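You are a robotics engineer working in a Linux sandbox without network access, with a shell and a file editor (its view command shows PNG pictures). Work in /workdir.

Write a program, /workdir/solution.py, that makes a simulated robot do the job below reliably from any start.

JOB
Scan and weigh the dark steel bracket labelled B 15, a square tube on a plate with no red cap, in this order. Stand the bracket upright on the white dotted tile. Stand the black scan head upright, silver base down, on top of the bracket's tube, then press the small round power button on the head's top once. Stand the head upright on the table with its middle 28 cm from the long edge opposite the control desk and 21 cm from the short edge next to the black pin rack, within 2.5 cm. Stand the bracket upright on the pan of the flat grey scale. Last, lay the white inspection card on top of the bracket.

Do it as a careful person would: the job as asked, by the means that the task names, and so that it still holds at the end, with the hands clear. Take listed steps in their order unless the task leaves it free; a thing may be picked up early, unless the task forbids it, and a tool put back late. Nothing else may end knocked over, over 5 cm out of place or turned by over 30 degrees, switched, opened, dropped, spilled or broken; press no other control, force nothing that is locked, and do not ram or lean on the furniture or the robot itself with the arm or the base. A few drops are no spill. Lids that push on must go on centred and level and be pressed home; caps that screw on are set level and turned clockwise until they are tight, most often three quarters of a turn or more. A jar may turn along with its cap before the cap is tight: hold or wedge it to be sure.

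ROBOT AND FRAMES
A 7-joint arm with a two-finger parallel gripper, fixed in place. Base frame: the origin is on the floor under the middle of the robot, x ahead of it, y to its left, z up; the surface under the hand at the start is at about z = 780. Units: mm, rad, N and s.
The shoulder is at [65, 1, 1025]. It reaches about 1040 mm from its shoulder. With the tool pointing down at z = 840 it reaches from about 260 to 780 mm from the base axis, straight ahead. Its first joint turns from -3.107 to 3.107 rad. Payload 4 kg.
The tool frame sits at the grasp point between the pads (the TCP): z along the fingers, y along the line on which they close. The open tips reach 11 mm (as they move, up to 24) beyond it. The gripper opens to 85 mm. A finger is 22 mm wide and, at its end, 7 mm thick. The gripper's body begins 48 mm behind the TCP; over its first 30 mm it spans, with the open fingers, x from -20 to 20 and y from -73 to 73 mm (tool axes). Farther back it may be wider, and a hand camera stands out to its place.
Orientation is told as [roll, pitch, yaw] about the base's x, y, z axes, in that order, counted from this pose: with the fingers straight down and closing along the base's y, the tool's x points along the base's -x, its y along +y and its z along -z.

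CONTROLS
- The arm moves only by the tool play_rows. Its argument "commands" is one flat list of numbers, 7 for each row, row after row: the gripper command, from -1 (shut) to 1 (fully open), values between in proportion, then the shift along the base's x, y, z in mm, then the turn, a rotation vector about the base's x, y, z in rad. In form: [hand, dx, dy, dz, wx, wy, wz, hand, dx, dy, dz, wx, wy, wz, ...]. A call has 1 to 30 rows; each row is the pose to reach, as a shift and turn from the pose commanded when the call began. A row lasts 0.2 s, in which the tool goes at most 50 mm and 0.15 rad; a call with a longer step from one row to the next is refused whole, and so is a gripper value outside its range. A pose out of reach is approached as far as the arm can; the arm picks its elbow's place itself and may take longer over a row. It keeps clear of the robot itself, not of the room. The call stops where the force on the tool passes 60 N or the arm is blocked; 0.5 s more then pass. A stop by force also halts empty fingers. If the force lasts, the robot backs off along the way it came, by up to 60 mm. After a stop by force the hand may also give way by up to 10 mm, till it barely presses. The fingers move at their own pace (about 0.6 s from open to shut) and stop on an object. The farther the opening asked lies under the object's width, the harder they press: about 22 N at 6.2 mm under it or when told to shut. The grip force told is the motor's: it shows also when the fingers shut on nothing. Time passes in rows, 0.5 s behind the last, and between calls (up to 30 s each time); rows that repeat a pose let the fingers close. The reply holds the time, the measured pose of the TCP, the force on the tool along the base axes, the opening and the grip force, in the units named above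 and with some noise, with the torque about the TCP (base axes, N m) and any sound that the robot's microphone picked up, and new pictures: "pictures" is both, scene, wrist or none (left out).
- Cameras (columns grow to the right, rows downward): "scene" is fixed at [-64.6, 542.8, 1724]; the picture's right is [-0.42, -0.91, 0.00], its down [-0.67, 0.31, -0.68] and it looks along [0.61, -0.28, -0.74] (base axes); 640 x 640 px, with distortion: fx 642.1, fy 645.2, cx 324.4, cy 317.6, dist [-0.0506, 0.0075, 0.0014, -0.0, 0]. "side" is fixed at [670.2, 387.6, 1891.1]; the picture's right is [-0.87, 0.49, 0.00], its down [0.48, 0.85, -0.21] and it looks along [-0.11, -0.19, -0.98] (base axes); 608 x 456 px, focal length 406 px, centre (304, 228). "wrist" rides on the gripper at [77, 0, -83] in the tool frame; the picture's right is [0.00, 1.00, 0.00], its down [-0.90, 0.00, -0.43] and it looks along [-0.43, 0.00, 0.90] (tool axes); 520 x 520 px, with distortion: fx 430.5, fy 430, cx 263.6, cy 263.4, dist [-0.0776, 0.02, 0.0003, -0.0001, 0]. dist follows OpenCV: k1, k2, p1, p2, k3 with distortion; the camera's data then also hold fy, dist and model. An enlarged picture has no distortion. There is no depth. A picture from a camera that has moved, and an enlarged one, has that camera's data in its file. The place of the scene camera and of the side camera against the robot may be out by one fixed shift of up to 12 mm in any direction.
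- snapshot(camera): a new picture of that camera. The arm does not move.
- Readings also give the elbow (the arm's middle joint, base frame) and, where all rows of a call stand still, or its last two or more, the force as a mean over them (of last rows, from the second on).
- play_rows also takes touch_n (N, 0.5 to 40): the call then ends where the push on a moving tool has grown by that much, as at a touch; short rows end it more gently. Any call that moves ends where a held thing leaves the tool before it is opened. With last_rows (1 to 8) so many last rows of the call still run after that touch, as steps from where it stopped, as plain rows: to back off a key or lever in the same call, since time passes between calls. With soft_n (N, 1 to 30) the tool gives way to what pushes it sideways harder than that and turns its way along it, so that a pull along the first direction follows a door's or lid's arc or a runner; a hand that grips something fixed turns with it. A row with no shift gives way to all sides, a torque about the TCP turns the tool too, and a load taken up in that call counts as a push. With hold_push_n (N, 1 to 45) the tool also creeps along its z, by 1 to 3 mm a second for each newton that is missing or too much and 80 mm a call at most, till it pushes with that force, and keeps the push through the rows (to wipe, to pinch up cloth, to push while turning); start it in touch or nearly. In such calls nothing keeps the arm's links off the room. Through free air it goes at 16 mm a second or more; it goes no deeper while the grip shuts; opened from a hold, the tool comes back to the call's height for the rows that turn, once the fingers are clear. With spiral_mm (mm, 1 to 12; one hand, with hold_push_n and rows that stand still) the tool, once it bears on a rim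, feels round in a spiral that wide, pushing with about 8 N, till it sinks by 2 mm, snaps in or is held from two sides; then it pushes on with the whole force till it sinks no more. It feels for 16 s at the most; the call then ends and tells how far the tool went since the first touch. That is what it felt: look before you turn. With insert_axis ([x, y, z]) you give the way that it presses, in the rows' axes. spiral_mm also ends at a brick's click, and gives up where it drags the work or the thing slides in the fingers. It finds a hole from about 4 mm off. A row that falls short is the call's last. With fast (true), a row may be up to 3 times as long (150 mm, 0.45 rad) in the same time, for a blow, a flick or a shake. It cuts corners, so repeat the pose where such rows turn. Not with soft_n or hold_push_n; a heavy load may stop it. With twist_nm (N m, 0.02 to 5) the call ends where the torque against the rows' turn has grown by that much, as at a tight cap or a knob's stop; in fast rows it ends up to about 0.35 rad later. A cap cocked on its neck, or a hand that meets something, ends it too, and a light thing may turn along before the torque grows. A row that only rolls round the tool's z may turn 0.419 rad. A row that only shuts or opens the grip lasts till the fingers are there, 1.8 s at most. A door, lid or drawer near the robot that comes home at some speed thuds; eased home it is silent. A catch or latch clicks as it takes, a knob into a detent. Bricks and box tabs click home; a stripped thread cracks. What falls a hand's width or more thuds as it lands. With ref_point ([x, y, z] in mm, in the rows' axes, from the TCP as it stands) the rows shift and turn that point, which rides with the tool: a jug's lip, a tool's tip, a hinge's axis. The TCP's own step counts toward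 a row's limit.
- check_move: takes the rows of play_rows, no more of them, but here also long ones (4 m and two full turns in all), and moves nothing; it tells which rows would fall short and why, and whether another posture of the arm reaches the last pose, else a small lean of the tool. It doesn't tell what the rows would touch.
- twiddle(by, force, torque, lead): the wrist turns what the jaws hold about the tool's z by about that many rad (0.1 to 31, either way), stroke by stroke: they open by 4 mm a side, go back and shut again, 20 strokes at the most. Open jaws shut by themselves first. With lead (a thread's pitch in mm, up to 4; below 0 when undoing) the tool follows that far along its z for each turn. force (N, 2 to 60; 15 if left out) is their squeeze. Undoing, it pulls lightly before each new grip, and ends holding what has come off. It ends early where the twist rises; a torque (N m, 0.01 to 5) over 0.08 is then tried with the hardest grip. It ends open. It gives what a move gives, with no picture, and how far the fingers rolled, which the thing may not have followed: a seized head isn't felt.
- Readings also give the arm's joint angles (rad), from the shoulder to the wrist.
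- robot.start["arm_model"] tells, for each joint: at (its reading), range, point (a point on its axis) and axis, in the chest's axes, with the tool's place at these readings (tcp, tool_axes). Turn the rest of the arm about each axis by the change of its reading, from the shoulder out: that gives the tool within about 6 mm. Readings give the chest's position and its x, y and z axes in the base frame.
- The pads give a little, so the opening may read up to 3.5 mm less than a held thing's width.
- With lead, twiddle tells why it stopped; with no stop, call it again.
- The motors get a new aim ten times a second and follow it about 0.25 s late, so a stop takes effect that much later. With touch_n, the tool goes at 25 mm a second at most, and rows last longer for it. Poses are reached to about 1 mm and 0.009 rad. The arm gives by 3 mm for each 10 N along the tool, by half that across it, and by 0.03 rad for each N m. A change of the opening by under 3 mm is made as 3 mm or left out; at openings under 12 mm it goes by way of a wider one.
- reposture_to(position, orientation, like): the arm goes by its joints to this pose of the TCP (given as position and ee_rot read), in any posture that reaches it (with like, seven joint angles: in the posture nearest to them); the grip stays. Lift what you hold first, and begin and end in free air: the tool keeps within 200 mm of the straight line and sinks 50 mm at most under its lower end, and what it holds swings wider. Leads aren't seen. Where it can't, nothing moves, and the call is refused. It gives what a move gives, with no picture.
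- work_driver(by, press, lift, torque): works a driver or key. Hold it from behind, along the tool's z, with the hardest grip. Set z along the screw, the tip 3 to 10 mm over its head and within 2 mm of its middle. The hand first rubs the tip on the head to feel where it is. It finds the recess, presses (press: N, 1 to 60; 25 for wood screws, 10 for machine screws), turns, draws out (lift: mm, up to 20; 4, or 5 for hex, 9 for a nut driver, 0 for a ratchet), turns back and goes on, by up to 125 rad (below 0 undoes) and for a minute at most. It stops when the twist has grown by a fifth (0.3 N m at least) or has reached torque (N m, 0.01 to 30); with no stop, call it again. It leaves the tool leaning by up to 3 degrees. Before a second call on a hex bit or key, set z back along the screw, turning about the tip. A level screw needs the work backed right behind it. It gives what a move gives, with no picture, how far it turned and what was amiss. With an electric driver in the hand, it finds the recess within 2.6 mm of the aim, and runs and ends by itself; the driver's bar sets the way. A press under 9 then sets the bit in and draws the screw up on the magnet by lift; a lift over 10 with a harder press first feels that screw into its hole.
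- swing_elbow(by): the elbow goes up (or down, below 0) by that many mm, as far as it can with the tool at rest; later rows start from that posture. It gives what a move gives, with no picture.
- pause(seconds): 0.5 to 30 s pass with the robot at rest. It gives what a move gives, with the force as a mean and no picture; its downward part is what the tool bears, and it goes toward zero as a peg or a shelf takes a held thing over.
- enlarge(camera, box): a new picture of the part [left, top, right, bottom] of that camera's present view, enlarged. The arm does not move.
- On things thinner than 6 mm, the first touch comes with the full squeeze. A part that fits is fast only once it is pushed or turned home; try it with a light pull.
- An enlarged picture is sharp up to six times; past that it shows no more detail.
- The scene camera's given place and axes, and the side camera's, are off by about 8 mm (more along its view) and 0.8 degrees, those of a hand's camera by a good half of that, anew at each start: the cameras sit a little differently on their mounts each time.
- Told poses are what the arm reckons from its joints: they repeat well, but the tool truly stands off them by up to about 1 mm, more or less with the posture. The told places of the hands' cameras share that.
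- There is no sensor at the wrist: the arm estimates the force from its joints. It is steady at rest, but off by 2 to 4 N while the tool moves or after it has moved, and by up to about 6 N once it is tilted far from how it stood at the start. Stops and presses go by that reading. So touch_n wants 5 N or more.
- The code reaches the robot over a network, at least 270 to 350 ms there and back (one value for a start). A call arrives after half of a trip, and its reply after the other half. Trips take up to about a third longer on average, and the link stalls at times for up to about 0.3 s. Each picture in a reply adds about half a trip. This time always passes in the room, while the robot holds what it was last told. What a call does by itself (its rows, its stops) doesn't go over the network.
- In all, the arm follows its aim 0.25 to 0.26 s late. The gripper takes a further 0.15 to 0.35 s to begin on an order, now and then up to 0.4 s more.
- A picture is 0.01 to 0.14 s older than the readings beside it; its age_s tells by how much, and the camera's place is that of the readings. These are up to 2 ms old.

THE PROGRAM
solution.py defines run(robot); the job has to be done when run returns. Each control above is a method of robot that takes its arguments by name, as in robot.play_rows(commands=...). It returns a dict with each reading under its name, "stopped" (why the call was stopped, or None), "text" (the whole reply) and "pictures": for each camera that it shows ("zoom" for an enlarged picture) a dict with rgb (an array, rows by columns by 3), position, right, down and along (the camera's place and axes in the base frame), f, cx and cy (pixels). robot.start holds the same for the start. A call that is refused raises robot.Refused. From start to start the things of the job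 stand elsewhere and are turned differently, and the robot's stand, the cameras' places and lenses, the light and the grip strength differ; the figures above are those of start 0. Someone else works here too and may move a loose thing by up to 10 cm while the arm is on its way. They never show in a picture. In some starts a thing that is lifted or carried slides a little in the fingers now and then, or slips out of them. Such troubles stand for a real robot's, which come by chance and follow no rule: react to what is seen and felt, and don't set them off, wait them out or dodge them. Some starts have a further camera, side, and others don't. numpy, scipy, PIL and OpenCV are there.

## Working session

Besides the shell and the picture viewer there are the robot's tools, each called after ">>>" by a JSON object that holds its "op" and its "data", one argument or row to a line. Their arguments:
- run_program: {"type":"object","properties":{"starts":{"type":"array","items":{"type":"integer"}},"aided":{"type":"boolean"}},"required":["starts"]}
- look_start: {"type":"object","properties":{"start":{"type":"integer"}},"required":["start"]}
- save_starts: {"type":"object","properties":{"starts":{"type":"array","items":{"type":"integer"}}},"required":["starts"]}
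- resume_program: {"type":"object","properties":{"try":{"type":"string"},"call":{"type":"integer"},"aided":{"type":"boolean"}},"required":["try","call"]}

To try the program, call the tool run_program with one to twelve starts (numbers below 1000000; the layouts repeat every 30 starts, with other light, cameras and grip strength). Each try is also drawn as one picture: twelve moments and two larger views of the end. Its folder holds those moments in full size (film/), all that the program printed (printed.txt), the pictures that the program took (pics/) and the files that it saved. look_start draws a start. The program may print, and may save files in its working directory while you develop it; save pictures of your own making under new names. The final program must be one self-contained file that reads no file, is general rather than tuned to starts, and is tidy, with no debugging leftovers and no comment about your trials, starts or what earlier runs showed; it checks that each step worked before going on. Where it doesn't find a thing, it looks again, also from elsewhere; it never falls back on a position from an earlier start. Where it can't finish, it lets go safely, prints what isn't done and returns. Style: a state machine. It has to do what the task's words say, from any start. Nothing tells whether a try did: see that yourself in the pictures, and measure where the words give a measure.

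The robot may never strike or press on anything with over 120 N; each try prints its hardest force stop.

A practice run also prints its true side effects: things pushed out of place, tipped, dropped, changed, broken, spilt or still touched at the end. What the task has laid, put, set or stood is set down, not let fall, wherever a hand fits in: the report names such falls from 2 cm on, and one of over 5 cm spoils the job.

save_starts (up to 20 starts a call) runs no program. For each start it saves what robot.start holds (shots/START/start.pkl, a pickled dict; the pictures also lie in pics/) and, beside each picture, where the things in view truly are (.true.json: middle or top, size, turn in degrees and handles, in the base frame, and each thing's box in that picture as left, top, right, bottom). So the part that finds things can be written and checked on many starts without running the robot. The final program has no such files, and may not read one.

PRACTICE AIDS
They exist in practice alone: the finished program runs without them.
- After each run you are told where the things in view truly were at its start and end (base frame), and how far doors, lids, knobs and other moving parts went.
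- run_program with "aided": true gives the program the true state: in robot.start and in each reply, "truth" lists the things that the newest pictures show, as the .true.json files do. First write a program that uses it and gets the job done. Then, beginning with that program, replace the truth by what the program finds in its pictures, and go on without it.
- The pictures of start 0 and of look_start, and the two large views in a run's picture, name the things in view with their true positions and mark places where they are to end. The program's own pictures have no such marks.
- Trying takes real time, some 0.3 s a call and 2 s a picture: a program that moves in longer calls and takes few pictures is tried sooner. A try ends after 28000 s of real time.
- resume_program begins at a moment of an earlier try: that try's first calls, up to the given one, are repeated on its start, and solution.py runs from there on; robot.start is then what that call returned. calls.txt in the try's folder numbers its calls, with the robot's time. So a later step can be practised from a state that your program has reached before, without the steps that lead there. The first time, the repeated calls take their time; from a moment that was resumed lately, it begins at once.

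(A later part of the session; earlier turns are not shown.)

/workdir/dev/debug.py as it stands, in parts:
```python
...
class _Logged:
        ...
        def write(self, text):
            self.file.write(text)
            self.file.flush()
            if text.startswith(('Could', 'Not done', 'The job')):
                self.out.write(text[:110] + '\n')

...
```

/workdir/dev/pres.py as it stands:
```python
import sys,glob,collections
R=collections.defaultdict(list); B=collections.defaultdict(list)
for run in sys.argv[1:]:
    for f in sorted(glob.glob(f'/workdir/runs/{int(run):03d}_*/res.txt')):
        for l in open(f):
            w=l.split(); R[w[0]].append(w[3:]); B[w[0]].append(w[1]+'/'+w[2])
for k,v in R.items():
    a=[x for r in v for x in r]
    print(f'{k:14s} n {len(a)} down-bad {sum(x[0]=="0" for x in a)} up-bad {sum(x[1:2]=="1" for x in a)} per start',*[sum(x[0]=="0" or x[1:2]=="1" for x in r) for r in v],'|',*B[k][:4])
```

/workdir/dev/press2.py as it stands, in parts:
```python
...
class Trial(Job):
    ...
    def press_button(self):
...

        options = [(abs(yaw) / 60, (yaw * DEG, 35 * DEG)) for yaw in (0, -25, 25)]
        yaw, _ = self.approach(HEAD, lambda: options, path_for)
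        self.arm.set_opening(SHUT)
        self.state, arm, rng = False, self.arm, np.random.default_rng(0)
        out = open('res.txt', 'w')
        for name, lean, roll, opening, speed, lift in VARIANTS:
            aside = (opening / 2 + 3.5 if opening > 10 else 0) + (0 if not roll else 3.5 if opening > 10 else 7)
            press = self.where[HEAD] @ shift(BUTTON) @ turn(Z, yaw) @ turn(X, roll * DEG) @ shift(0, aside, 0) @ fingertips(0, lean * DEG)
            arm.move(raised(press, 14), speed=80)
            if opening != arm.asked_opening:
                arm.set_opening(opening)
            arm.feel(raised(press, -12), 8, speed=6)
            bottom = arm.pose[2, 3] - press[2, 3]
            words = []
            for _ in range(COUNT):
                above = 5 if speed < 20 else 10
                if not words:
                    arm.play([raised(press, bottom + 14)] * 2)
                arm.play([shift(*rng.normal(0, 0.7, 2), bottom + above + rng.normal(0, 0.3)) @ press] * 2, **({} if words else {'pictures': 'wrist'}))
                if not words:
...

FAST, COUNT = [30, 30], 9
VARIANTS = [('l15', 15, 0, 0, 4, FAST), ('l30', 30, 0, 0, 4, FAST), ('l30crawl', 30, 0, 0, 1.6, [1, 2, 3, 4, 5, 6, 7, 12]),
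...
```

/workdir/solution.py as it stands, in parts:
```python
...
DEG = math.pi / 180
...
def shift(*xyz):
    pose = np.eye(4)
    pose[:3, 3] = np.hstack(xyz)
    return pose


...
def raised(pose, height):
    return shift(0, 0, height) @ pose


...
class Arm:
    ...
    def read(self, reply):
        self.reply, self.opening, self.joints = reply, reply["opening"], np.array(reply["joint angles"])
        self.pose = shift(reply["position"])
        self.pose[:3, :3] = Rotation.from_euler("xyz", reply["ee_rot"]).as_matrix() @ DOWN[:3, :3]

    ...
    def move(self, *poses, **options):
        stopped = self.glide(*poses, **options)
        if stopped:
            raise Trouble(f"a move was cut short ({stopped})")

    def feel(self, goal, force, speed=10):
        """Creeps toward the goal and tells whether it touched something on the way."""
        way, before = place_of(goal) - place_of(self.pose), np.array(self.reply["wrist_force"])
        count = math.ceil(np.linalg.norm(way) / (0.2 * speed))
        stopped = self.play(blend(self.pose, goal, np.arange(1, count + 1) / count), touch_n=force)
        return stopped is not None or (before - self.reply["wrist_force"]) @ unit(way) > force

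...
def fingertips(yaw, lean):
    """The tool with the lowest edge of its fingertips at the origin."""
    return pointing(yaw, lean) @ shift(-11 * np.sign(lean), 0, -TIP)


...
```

>>> {"op": "run_program", "data": {
  "starts": [7702,1213,1216,99,113,110,7704,7715],
  "aided": true
}}

```text
start 7702: the program ran to its end; ended at 872 s after 374 calls; force stops 0; side effects: none; picture: runs/043_start7702/film.png
truly, at the start (base frame, mm): welded bracket middle [435.0, -26.0, 815.0], turned -26.0 degrees; calibration tile middle [474.0, 317.0, 788.0], turned -125.0 degrees; black scan head middle [640.0, 188.0, 868.0], turned -90.0 degrees; scan head power button middle [659.0, 140.0, 923.0], slid to -0.0 (shut 0.0, open 2.0); welding table top top [665.0, 390.0, 780.0], turned 180.0 degrees; parts scale pan top [700.0, 409.0, 798.0], turned 180.0 degrees; index card middle [518.0, 528.0, 781.0], turned 44.0 degrees
truly, at the end (base frame, mm): welded bracket middle [482.0, 313.0, 831.0], turned -25.0 degrees; calibration tile middle [475.0, 318.0, 788.0], turned -124.0 degrees; black scan head middle [477.0, 323.0, 954.0], turned -118.0 degrees; scan head power button middle [471.0, 271.0, 1009.0], slid to -0.0 (shut 0.0, open 2.0); welding table top top [665.0, 390.0, 780.0], turned 180.0 degrees; parts scale pan top [700.0, 409.0, 798.0], turned 180.0 degrees; index card middle [518.0, 528.0, 781.0], turned 44.0 degrees; pack catch lever middle [482.0, 332.0, 1050.0], turned to 0.0 degrees (shut 0.0, open 90.0); battery pack middle [494.0, 356.0, 1025.0], turned -118.0 degrees; parts scale middle [700.0, 427.0, 789.0], turned 180.0 degrees; parts scale tare button middle [645.0, 513.0, 799.0], slid to -0.0 (shut 0.0, open 2.0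)
truly, parts that move: scan head power button slides from 0 (shut) to 2 (open) mm: -0 at the start, -0 to 1.5 on the way, -0 at the end; pack catch lever turns from 0 (shut) to 90 (open) degrees: 0 at the start, 0 to 0 on the way, 0 at the end; parts scale tare button slides from 0 (shut) to 2 (open) mm: -0 at the start, -0 to -0 on the way, -0 at the end; emergency stop button slides from 0 (shut) to 8 (open) mm: 0 at the start, 0 to 0 on the way, 0 at the end; reset button slides from 0 (shut) to 4 (open) mm: -0 at the start, -0 to -0 on the way, -0 at the end; near clamp lever turns from 0 (shut) to 90 (open) degrees: 0 at the start, 0 to 0 on the way, 0 at the end; far clamp lever turns from 0 (shut) to 90 (open) degrees: 0 at the start, 0 to 0 on the way, 0 at the end; near clamp arm turns from 0 (shut) to 55 (open) degrees: -0.3 at the start, -0.3 to -0.3 on the way, -0.3 at the end
The job is done.

start 1213: the program ran to its end; ended at 895 s after 395 calls; force stops 0; side effects: none; picture: runs/043_start1213/film.png
truly, at the start (base frame, mm): welded bracket middle [347.0, 203.0, 815.0], turned 170.0 degrees; calibration tile middle [510.0, 113.0, 788.0], turned 68.0 degrees; black scan head middle [734.0, -7.0, 868.0], turned -90.0 degrees; scan head power button middle [753.0, -56.0, 923.0], slid to -0.0 (shut 0.0, open 2.0); welding table top top [715.0, 390.0, 780.0], turned -180.0 degrees; parts scale pan top [750.0, 250.0, 798.0], turned -180.0 degrees; index card middle [537.0, 340.0, 781.0], turned 24.0 degrees
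truly, at the end (base frame, mm): welded bracket middle [503.0, 114.0, 831.0], turned 171.0 degrees; calibration tile middle [511.0, 113.0, 788.0], turned 68.0 degrees; black scan head middle [513.0, 117.0, 954.0], turned -119.0 degrees; scan head power button middle [506.0, 65.0, 1009.0], slid to -0.0 (shut 0.0, open 2.0); welding table top top [715.0, 390.0, 780.0], turned -180.0 degrees; parts scale pan top [750.0, 250.0, 798.0], turned -180.0 degrees; index card middle [537.0, 340.0, 781.0], turned 24.0 degrees; pack catch lever middle [518.0, 127.0, 1050.0], turned to 0.0 degrees (shut 0.0, open 90.0); battery pack middle [531.0, 150.0, 1025.0], turned -119.0 degrees; parts scale middle [750.0, 268.0, 789.0], turned -180.0 degrees; large go gauge pin middle [855.0, -30.0, 817.0], turned -180.0 degrees; large no-go gauge pin middle [855.0, -83.0, 817.0], turned -160.0 degrees; parts scale tare button middle [695.0, 354.0, 799.0], slid to -0.0 (shut 0.0, open 2.0)
truly, parts that move: scan head power button slides from 0 (shut) to 2 (open) mm: -0 at the start, -0 to 1.5 on the way, -0 at the end; pack catch lever turns from 0 (shut) to 90 (open) degrees: 0 at the start, 0 to 0 on the way, 0 at the end; parts scale tare button slides from 0 (shut) to 2 (open) mm: -0 at the start, -0 to -0 on the way, -0 at the end; near clamp arm turns from 0 (shut) to 55 (open) degrees: -0.3 at the start, -0.3 to -0.3 on the way, -0.3 at the end; emergency stop button slides from 0 (shut) to 8 (open) mm: 0 at the start, 0 to 0 on the way, 0 at the end; reset button slides from 0 (shut) to 4 (open) mm: -0 at the start, -0 to -0 on the way, -0 at the end; far clamp lever turns from 0 (shut) to 90 (open) degrees: 0 at the start, 0 to 0 on the way, 0 at the end
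The job is done.

start 1216: the program ran to its end; ended at 850 s after 375 calls; force stops 0; side effects: none; picture: runs/043_start1216/film.png
truly, at the start (base frame, mm): welded bracket middle [323.0, 150.0, 815.0], turned -44.0 degrees; calibration tile middle [391.0, 413.0, 788.0], turned 153.0 degrees; black scan head middle [683.0, 108.0, 868.0], turned -90.0 degrees; scan head power button middle [702.0, 60.0, 923.0], slid to -0.0 (shut 0.0, open 2.0); welding table top top [665.0, 440.0, 780.0], turned 180.0 degrees; parts scale pan top [669.0, 362.0, 798.0], turned 180.0 degrees; index card middle [540.0, 579.0, 781.0], turned -65.0 degrees; pack catch lever middle [683.0, 119.0, 964.0], turned to 0.0 degrees (shut 0.0, open 90.0); battery pack middle [683.0, 146.0, 939.0], turned -90.0 degrees
truly, at the end (base frame, mm): welded bracket middle [398.0, 409.0, 831.0], turned -43.0 degrees; calibration tile middle [392.0, 414.0, 788.0], turned 153.0 degrees; black scan head middle [387.0, 417.0, 954.0], turned -57.0 degrees; scan head power button middle [430.0, 387.0, 1009.0], slid to -0.0 (shut 0.0, open 2.0); welding table top top [665.0, 440.0, 780.0], turned 180.0 degrees; parts scale pan top [669.0, 362.0, 798.0], turned 180.0 degrees; index card middle [540.0, 579.0, 781.0], turned -65.0 degrees; pack catch lever middle [381.0, 426.0, 1050.0], turned to 0.0 degrees (shut 0.0, open 90.0); battery pack middle [366.0, 449.0, 1025.0], turned -57.0 degrees; parts scale tare button middle [614.0, 466.0, 799.0], slid to -0.0 (shut 0.0, open 2.0); parts scale middle [669.0, 380.0, 789.0], turned 180.0 degrees
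truly, parts that move: scan head power button slides from 0 (shut) to 2 (open) mm: -0 at the start, -0 to 1.5 on the way, -0 at the end; pack catch lever turns from 0 (shut) to 90 (open) degrees: 0 at the start, 0 to 0 on the way, 0 at the end; parts scale tare button slides from 0 (shut) to 2 (open) mm: -0 at the start, -0 to -0 on the way, -0 at the end; emergency stop button slides from 0 (shut) to 8 (open) mm: 0 at the start, 0 to 0 on the way, 0 at the end; near clamp arm turns from 0 (shut) to 55 (open) degrees: -0.3 at the start, -0.3 to -0.3 on the way, -0.3 at the end; reset button slides from 0 (shut) to 4 (open) mm: -0 at the start, -0 to -0 on the way, -0 at the end; far clamp lever turns from 0 (shut) to 90 (open) degrees: 0 at the start, 0 to 0 on the way, 0 at the end; near clamp lever turns from 0 (shut) to 90 (open) degrees: 0 at the start, 0 to 0 on the way, 0 at the end
The job is done.

start 99: the program ran to its end; ended at 868 s after 376 calls; force stops 0; side effects: none; picture: runs/043_start99/film.png
truly, at the start (base frame, mm): welded bracket middle [349.0, -174.0, 815.0], turned -166.0 degrees; calibration tile middle [439.0, 423.0, 788.0], turned 105.0 degrees; black scan head middle [662.0, 10.0, 868.0], turned -90.0 degrees; scan head power button middle [681.0, -38.0, 923.0], slid to -0.0 (shut 0.0, open 2.0); welding table top top [665.0, 390.0, 780.0], turned 180.0 degrees; parts scale pan top [700.0, 230.0, 798.0], turned 180.0 degrees; index card middle [543.0, 603.0, 781.0], turned 113.0 degrees; pack catch lever middle [662.0, 21.0, 964.0], turned to 0.0 degrees (shut 0.0, open 90.0); battery pack middle [662.0, 48.0, 939.0], turned -90.0 degrees
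truly, at the end (base frame, mm): welded bracket middle [432.0, 422.0, 831.0], turned -166.0 degrees; calibration tile middle [440.0, 423.0, 788.0], turned 106.0 degrees; black scan head middle [437.0, 427.0, 954.0], turned -59.0 degrees; scan head power button middle [478.0, 395.0, 1009.0], slid to -0.0 (shut 0.0, open 2.0); welding table top top [665.0, 390.0, 780.0], turned 180.0 degrees; parts scale pan top [700.0, 230.0, 798.0], turned 180.0 degrees; index card middle [543.0, 603.0, 781.0], turned 113.0 degrees; pack catch lever middle [432.0, 437.0, 1050.0], turned to 0.0 degrees (shut 0.0, open 90.0); battery pack middle [418.0, 460.0, 1025.0], turned -59.0 degrees; parts scale tare button middle [645.0, 334.0, 799.0], slid to -0.0 (shut 0.0, open 2.0); parts scale middle [700.0, 248.0, 789.0], turned 180.0 degrees; marker pen middle [730.0, 568.0, 789.0], turned 180.0 degrees
truly, parts that move: scan head power button slides from 0 (shut) to 2 (open) mm: -0 at the start, -0 to 1.5 on the way, -0 at the end; pack catch lever turns from 0 (shut) to 90 (open) degrees: 0 at the start, 0 to 0 on the way, 0 at the end; parts scale tare button slides from 0 (shut) to 2 (open) mm: -0 at the start, -0 to -0 on the way, -0 at the end; emergency stop button slides from 0 (shut) to 8 (open) mm: 0 at the start, 0 to 0 on the way, 0 at the end; near clamp arm turns from 0 (shut) to 55 (open) degrees: -0.3 at the start, -0.3 to -0.3 on the way, -0.3 at the end; reset button slides from 0 (shut) to 4 (open) mm: -0 at the start, -0 to -0 on the way, -0 at the end; near clamp lever turns from 0 (shut) to 90 (open) degrees: 0 at the start, 0 to 0 on the way, 0 at the end; far clamp lever turns from 0 (shut) to 90 (open) degrees: 0 at the start, 0 to 0 on the way, 0 at the end
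The job is done.

start 113: the program ran to its end; ended at 891 s after 394 calls; force stops 0; side effects: none; picture: runs/043_start113/film.png
truly, at the start (base frame, mm): welded bracket middle [363.0, 22.0, 815.0], turned 114.0 degrees; calibration tile middle [551.0, 358.0, 788.0], turned -32.0 degrees; black scan head middle [753.0, 98.0, 868.0], turned -90.0 degrees; scan head power button middle [772.0, 50.0, 923.0], slid to -0.0 (shut 0.0, open 2.0); welding table top top [715.0, 440.0, 780.0], turned 180.0 degrees; parts scale pan top [750.0, 328.0, 798.0], turned 180.0 degrees; index card middle [654.0, 587.0, 781.0], turned 8.0 degrees; pack catch lever middle [753.0, 109.0, 964.0], turned to 0.0 degrees (shut 0.0, open 90.0); battery pack middle [753.0, 136.0, 939.0], turned -90.0 degrees
truly, at the end (base frame, mm): welded bracket middle [549.0, 365.0, 831.0], turned 114.0 degrees; calibration tile middle [552.0, 358.0, 788.0], turned -32.0 degrees; black scan head middle [556.0, 364.0, 954.0], turned -120.0 degrees; scan head power button middle [549.0, 312.0, 1009.0], slid to -0.0 (shut 0.0, open 2.0); welding table top top [715.0, 440.0, 780.0], turned 180.0 degrees; parts scale pan top [750.0, 328.0, 798.0], turned 180.0 degrees; index card middle [654.0, 587.0, 781.0], turned 8.0 degrees; pack catch lever middle [562.0, 373.0, 1050.0], turned to 0.0 degrees (shut 0.0, open 90.0); battery pack middle [575.0, 397.0, 1025.0], turned -120.0 degrees; parts scale tare button middle [695.0, 432.0, 799.0], slid to -0.0 (shut 0.0, open 2.0); parts scale middle [750.0, 346.0, 789.0], turned 180.0 degrees
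truly, parts that move: scan head power button slides from 0 (shut) to 2 (open) mm: -0 at the start, -0 to 1.5 on the way, -0 at the end; pack catch lever turns from 0 (shut) to 90 (open) degrees: 0 at the start, 0 to 0 on the way, 0 at the end; parts scale tare button slides from 0 (shut) to 2 (open) mm: -0 at the start, -0 to -0 on the way, -0 at the end; emergency stop button slides from 0 (shut) to 8 (open) mm: 0 at the start, 0 to 0 on the way, 0 at the end; near clamp arm turns from 0 (shut) to 55 (open) degrees: -0.3 at the start, -0.3 to -0.3 on the way, -0.3 at the end; reset button slides from 0 (shut) to 4 (open) mm: -0 at the start, -0 to -0 on the way, -0 at the end; far clamp lever turns from 0 (shut) to 90 (open) degrees: 0 at the start, 0 to 0 on the way, 0 at the end; near clamp lever turns from 0 (shut) to 90 (open) degrees: 0 at the start, 0 to 0 on the way, 0 at the end
The job is done.

start 110: the program ran to its end; ended at 900 s after 394 calls; force stops 1, the hardest at 60 N; side effects: none; picture: runs/043_start110/film.png
truly, at the start (base frame, mm): welded bracket middle [504.0, 135.0, 815.0], turned 19.0 degrees; calibration tile middle [508.0, 439.0, 788.0], turned -115.0 degrees; black scan head middle [773.0, -10.0, 868.0], turned -90.0 degrees; scan head power button middle [792.0, -58.0, 923.0], slid to -0.0 (shut 0.0, open 2.0); welding table top top [715.0, 340.0, 780.0], turned 180.0 degrees; parts scale pan top [698.0, 262.0, 798.0], turned 180.0 degrees; index card middle [566.0, 563.0, 781.0], turned 8.0 degrees
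truly, at the end (base frame, mm): welded bracket middle [516.0, 442.0, 831.0], turned 19.0 degrees; calibration tile middle [509.0, 439.0, 788.0], turned -115.0 degrees; black scan head middle [506.0, 444.0, 954.0], turned -90.0 degrees; scan head power button middle [525.0, 395.0, 1009.0], slid to -0.0 (shut 0.0, open 2.0); welding table top top [715.0, 340.0, 780.0], turned 180.0 degrees; parts scale pan top [698.0, 262.0, 798.0], turned 180.0 degrees; index card middle [566.0, 563.0, 781.0], turned 8.0 degrees; pack catch lever middle [506.0, 454.0, 1050.0], turned to 0.0 degrees (shut 0.0, open 90.0); battery pack middle [505.0, 482.0, 1025.0], turned -90.0 degrees; parts scale tare button middle [643.0, 366.0, 799.0], slid to -0.0 (shut 0.0, open 2.0); parts scale middle [698.0, 280.0, 789.0], turned 180.0 degrees; marker pen middle [728.0, 600.0, 789.0], turned 180.0 degrees
truly, parts that move: scan head power button slides from 0 (shut) to 2 (open) mm: -0 at the start, -0 to 1.5 on the way, -0 at the end; parts scale tare button slides from 0 (shut) to 2 (open) mm: -0 at the start, -0 to -0 on the way, -0 at the end; pack catch lever turns from 0 (shut) to 90 (open) degrees: 0 at the start, 0 to 0 on the way, 0 at the end; emergency stop button slides from 0 (shut) to 8 (open) mm: 0 at the start, 0 to 0 on the way, 0 at the end; reset button slides from 0 (shut) to 4 (open) mm: -0 at the start, -0 to -0 on the way, -0 at the end; hatch down button slides from 0 (shut) to 4 (open) mm: -0 at the start, -0 to -0 on the way, -0 at the end; near clamp arm turns from 0 (shut) to 55 (open) degrees: -0.3 at the start, -0.3 to -0.3 on the way, -0.3 at the end; far clamp lever turns from 0 (shut) to 90 (open) degrees: 0 at the start, 0 to 0 on the way, 0 at the end
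The job is done.

start 7704: the program ran to its end; ended at 838 s after 374 calls; force stops 0; side effects: none; picture: runs/043_start7704/film.png
truly, at the start (base frame, mm): welded bracket middle [430.0, -73.0, 815.0], turned 2.0 degrees; calibration tile middle [390.0, 173.0, 788.0], turned 123.0 degrees; black scan head middle [643.0, 62.0, 868.0], turned -90.0 degrees; scan head power button middle [662.0, 14.0, 923.0], slid to -0.0 (shut 0.0, open 2.0); welding table top top [615.0, 390.0, 780.0], turned 180.0 degrees; parts scale pan top [697.0, 312.0, 798.0], turned 180.0 degrees; index card middle [555.0, 276.0, 781.0], turned 87.0 degrees; pack catch lever middle [643.0, 73.0, 964.0], turned to 0.0 degrees (shut 0.0, open 90.0); battery pack middle [643.0, 100.0, 939.0], turned -90.0 degrees
truly, at the end (base frame, mm): welded bracket middle [401.0, 174.0, 831.0], turned 3.0 degrees; calibration tile middle [392.0, 173.0, 788.0], turned 124.0 degrees; black scan head middle [392.0, 180.0, 954.0], turned -88.0 degrees; scan head power button middle [413.0, 132.0, 1009.0], slid to -0.0 (shut 0.0, open 2.0); welding table top top [615.0, 390.0, 780.0], turned 180.0 degrees; parts scale pan top [697.0, 312.0, 798.0], turned 180.0 degrees; index card middle [555.0, 276.0, 781.0], turned 87.0 degrees; pack catch lever middle [392.0, 190.0, 1050.0], turned to 0.0 degrees (shut 0.0, open 90.0); battery pack middle [391.0, 218.0, 1025.0], turned -88.0 degrees; large go gauge pin middle [755.0, -30.0, 817.0], turned 180.0 degrees; parts scale middle [697.0, 330.0, 789.0], turned 180.0 degrees
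truly, parts that move: scan head power button slides from 0 (shut) to 2 (open) mm: -0 at the start, -0 to 1.5 on the way, -0 at the end; pack catch lever turns from 0 (shut) to 90 (open) degrees: 0 at the start, 0 to 0 on the way, 0 at the end; parts scale tare button slides from 0 (shut) to 2 (open) mm: -0 at the start, -0 to -0 on the way, -0 at the end; near clamp arm turns from 0 (shut) to 55 (open) degrees: -0.3 at the start, -0.3 to -0.3 on the way, -0.3 at the end; emergency stop button slides from 0 (shut) to 8 (open) mm: 0 at the start, 0 to 0 on the way, 0 at the end; reset button slides from 0 (shut) to 4 (open) mm: -0 at the start, -0 to -0 on the way, -0 at the end; far clamp lever turns from 0 (shut) to 90 (open) degrees: 0 at the start, 0 to 0 on the way, 0 at the end; near clamp lever turns from 0 (shut) to 90 (open) degrees: 0 at the start, 0 to 0 on the way, 0 at the end
The job is done.

start 7715: the program ran to its end; ended at 839 s after 375 calls; force stops 0; side effects: none; picture: runs/043_start7715/film.png
truly, at the start (base frame, mm): welded bracket middle [508.0, -88.0, 815.0], turned 111.0 degrees; calibration tile middle [266.0, 182.0, 788.0], turned -100.0 degrees; black scan head middle [583.0, 101.0, 868.0], turned -90.0 degrees; scan head power button middle [602.0, 53.0, 923.0], slid to -0.0 (shut 0.0, open 2.0); welding table top top [665.0, 390.0, 780.0], turned 180.0 degrees; parts scale pan top [648.0, 312.0, 798.0], turned 180.0 degrees; index card middle [478.0, 289.0, 781.0], turned -13.0 degrees; pack catch lever middle [583.0, 112.0, 964.0], turned to 0.0 degrees (shut 0.0, open 90.0); battery pack middle [583.0, 139.0, 939.0], turned -90.0 degrees
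truly, at the end (base frame, mm): welded bracket middle [264.0, 191.0, 831.0], turned 111.0 degrees; calibration tile middle [268.0, 182.0, 788.0], turned -99.0 degrees; black scan head middle [266.0, 185.0, 954.0], turned -59.0 degrees; scan head power button middle [307.0, 153.0, 1009.0], slid to -0.0 (shut 0.0, open 2.0); welding table top top [665.0, 390.0, 780.0], turned 180.0 degrees; parts scale pan top [648.0, 312.0, 798.0], turned 180.0 degrees; index card middle [478.0, 289.0, 781.0], turned -13.0 degrees; pack catch lever middle [260.0, 194.0, 1050.0], turned to 0.0 degrees (shut 0.0, open 90.0); battery pack middle [246.0, 217.0, 1025.0], turned -59.0 degrees
truly, parts that move: scan head power button slides from 0 (shut) to 2 (open) mm: -0 at the start, -0 to 1.5 on the way, -0 at the end; pack catch lever turns from 0 (shut) to 90 (open) degrees: 0 at the start, 0 to 0 on the way, 0 at the end; parts scale tare button slides from 0 (shut) to 2 (open) mm: -0 at the start, -0 to -0 on the way, -0 at the end; emergency stop button slides from 0 (shut) to 8 (open) mm: 0 at the start, 0 to 0 on the way, 0 at the end; reset button slides from 0 (shut) to 4 (open) mm: -0 at the start, -0 to -0 on the way, -0 at the end; far clamp lever turns from 0 (shut) to 90 (open) degrees: 0 at the start, 0 to 0 on the way, 0 at the end; near clamp lever turns from 0 (shut) to 90 (open) degrees: 0 at the start, 0 to 0 on the way, 0 at the end
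The job is done.
```

```bash
cd /workdir; cp dev/final_v3.py solution.py; python3 dev/pres.py 43
```

```text
l15            n 72 down-bad 1 up-bad 0 per start 0 1 0 0 0 0 0 0 | -1.5/6 -0.8/6 -0.5/8 0.1/9
l30            n 72 down-bad 2 up-bad 0 per start 0 0 0 1 0 1 0 0 | -1.8/7 -1.0/4 -0.7/9 0.1/7
l30crawl       n 72 down-bad 1 up-bad 1 per start 0 0 0 0 0 2 0 0 | -1.6/6 -1.0/5 -0.5/7 -0.2/8
l30v12         n 72 down-bad 4 up-bad 0 per start 0 0 1 2 0 0 1 0 | -1.6/7 -0.6/4 -0.3/7 0.1/8
l30v70         n 72 down-bad 43 up-bad 1 per start 9 9 5 7 8 0 2 3 | -1.7/6 -0.9/6 -0.7/7 -0.2/6
l45            n 72 down-bad 0 up-bad 1 per start 0 0 0 1 0 0 0 0 | -1.6/5 -1.2/6 -1.1/8 -0.0/9
corner         n 72 down-bad 2 up-bad 0 per start 0 1 0 0 0 0 0 1 | -2.8/4 -2.0/4 -1.8/6 -1.4/8
gap            n 72 down-bad 23 up-bad 1 per start 5 6 4 2 4 0 0 3 | -1.6/7 -1.0/7 -0.8/7 0.1/9
single         n 72 down-bad 0 up-bad 0 per start 0 0 0 0 0 0 0 0 | -3.2/3 -2.4/5 -2.1/8 -1.6/10
singlecorner   n 72 down-bad 0 up-bad 0 per start 0 0 0 0 0 0 0 0 | -4.0/5 -3.0/4 -3.0/7 -2.3/10
```

```bash
cd /workdir && cat runs/043_start110/res.txt; grep -h single runs/043_*/res.txt | cut -d' ' -f1-3 | sort | tr '\n' ';'; python3 - <<'E'
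s=open('dev/press2.py').read()
s=s[:s.index('FAST, COUNT')]+'''FAST, COUNT = [30, 30], 16
VARIANTS = [('edge30', 30, 0, 40, 4, FAST), ('corner28', 28, 15, 40, 4, FAST), ('corner15', 15, 12, 40, 4, FAST),
            ('open15', 15, 12, 85, 4, FAST), ('open28', 28, 12, 85, 4, FAST)]
'''
s=s.replace("@ fingertips(0, lean * DEG)\n","@ fingertips(0, lean * DEG) @ shift(0, 0, 12 if opening > 80 else 1.5)\n")
s=s.replace("arm.move(raised(press, 14), speed=80)","arm.move(raised(press, 35), speed=80)")
s=s.replace("            arm.feel(raised(press, -12), 8, speed=6)","            arm.move(raised(press, 12), speed=80)\n            arm.feel(raised(press, -12), 8, speed=6)")
open('dev/press3.py','w').write(s)
E
cat src/*.py dev/press3.py > solution.py; python3 -m py_compile solution.py
```

```text
l15 -1.5 6 10 10 10 10 10 10 10 10 10
l30 -1.8 7 10 10 10 10 10 10 10 10 10
l30crawl -1.6 6 10 10 10 10 10 10 10 10 10
l30v12 -1.6 7 10 10 10 10 10 10 10 10 10
l30v70 -1.7 6 00 00 00 00 00 00 00 00 00
l45 -1.6 5 10 10 10 10 10 10 10 10 10
corner -2.8 4 10 10 10 10 10 10 10 10 10
gap -1.6 7 10 00 10 10 10 00 00 00 00
single -3.2 3 10 10 10 10 10 10 10 10 10
singlecorner -4.0 5 10 10 10 10 10 10 10 10 10
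single -1.4 7;single -1.6 10;single -2.1 8;single -2.2 5;single -2.2 6;single -2.4 5;single -2.8 8;single -3.2 3;singlecorner -1.7 9;singlecorner -2.3 10;singlecorner -2.7 9;singlecorner -2.9 8;singlecorner -3.0 4;singlecorner -3.0 7;singlecorner -3.8 8;singlecorner -4.0 5;
```

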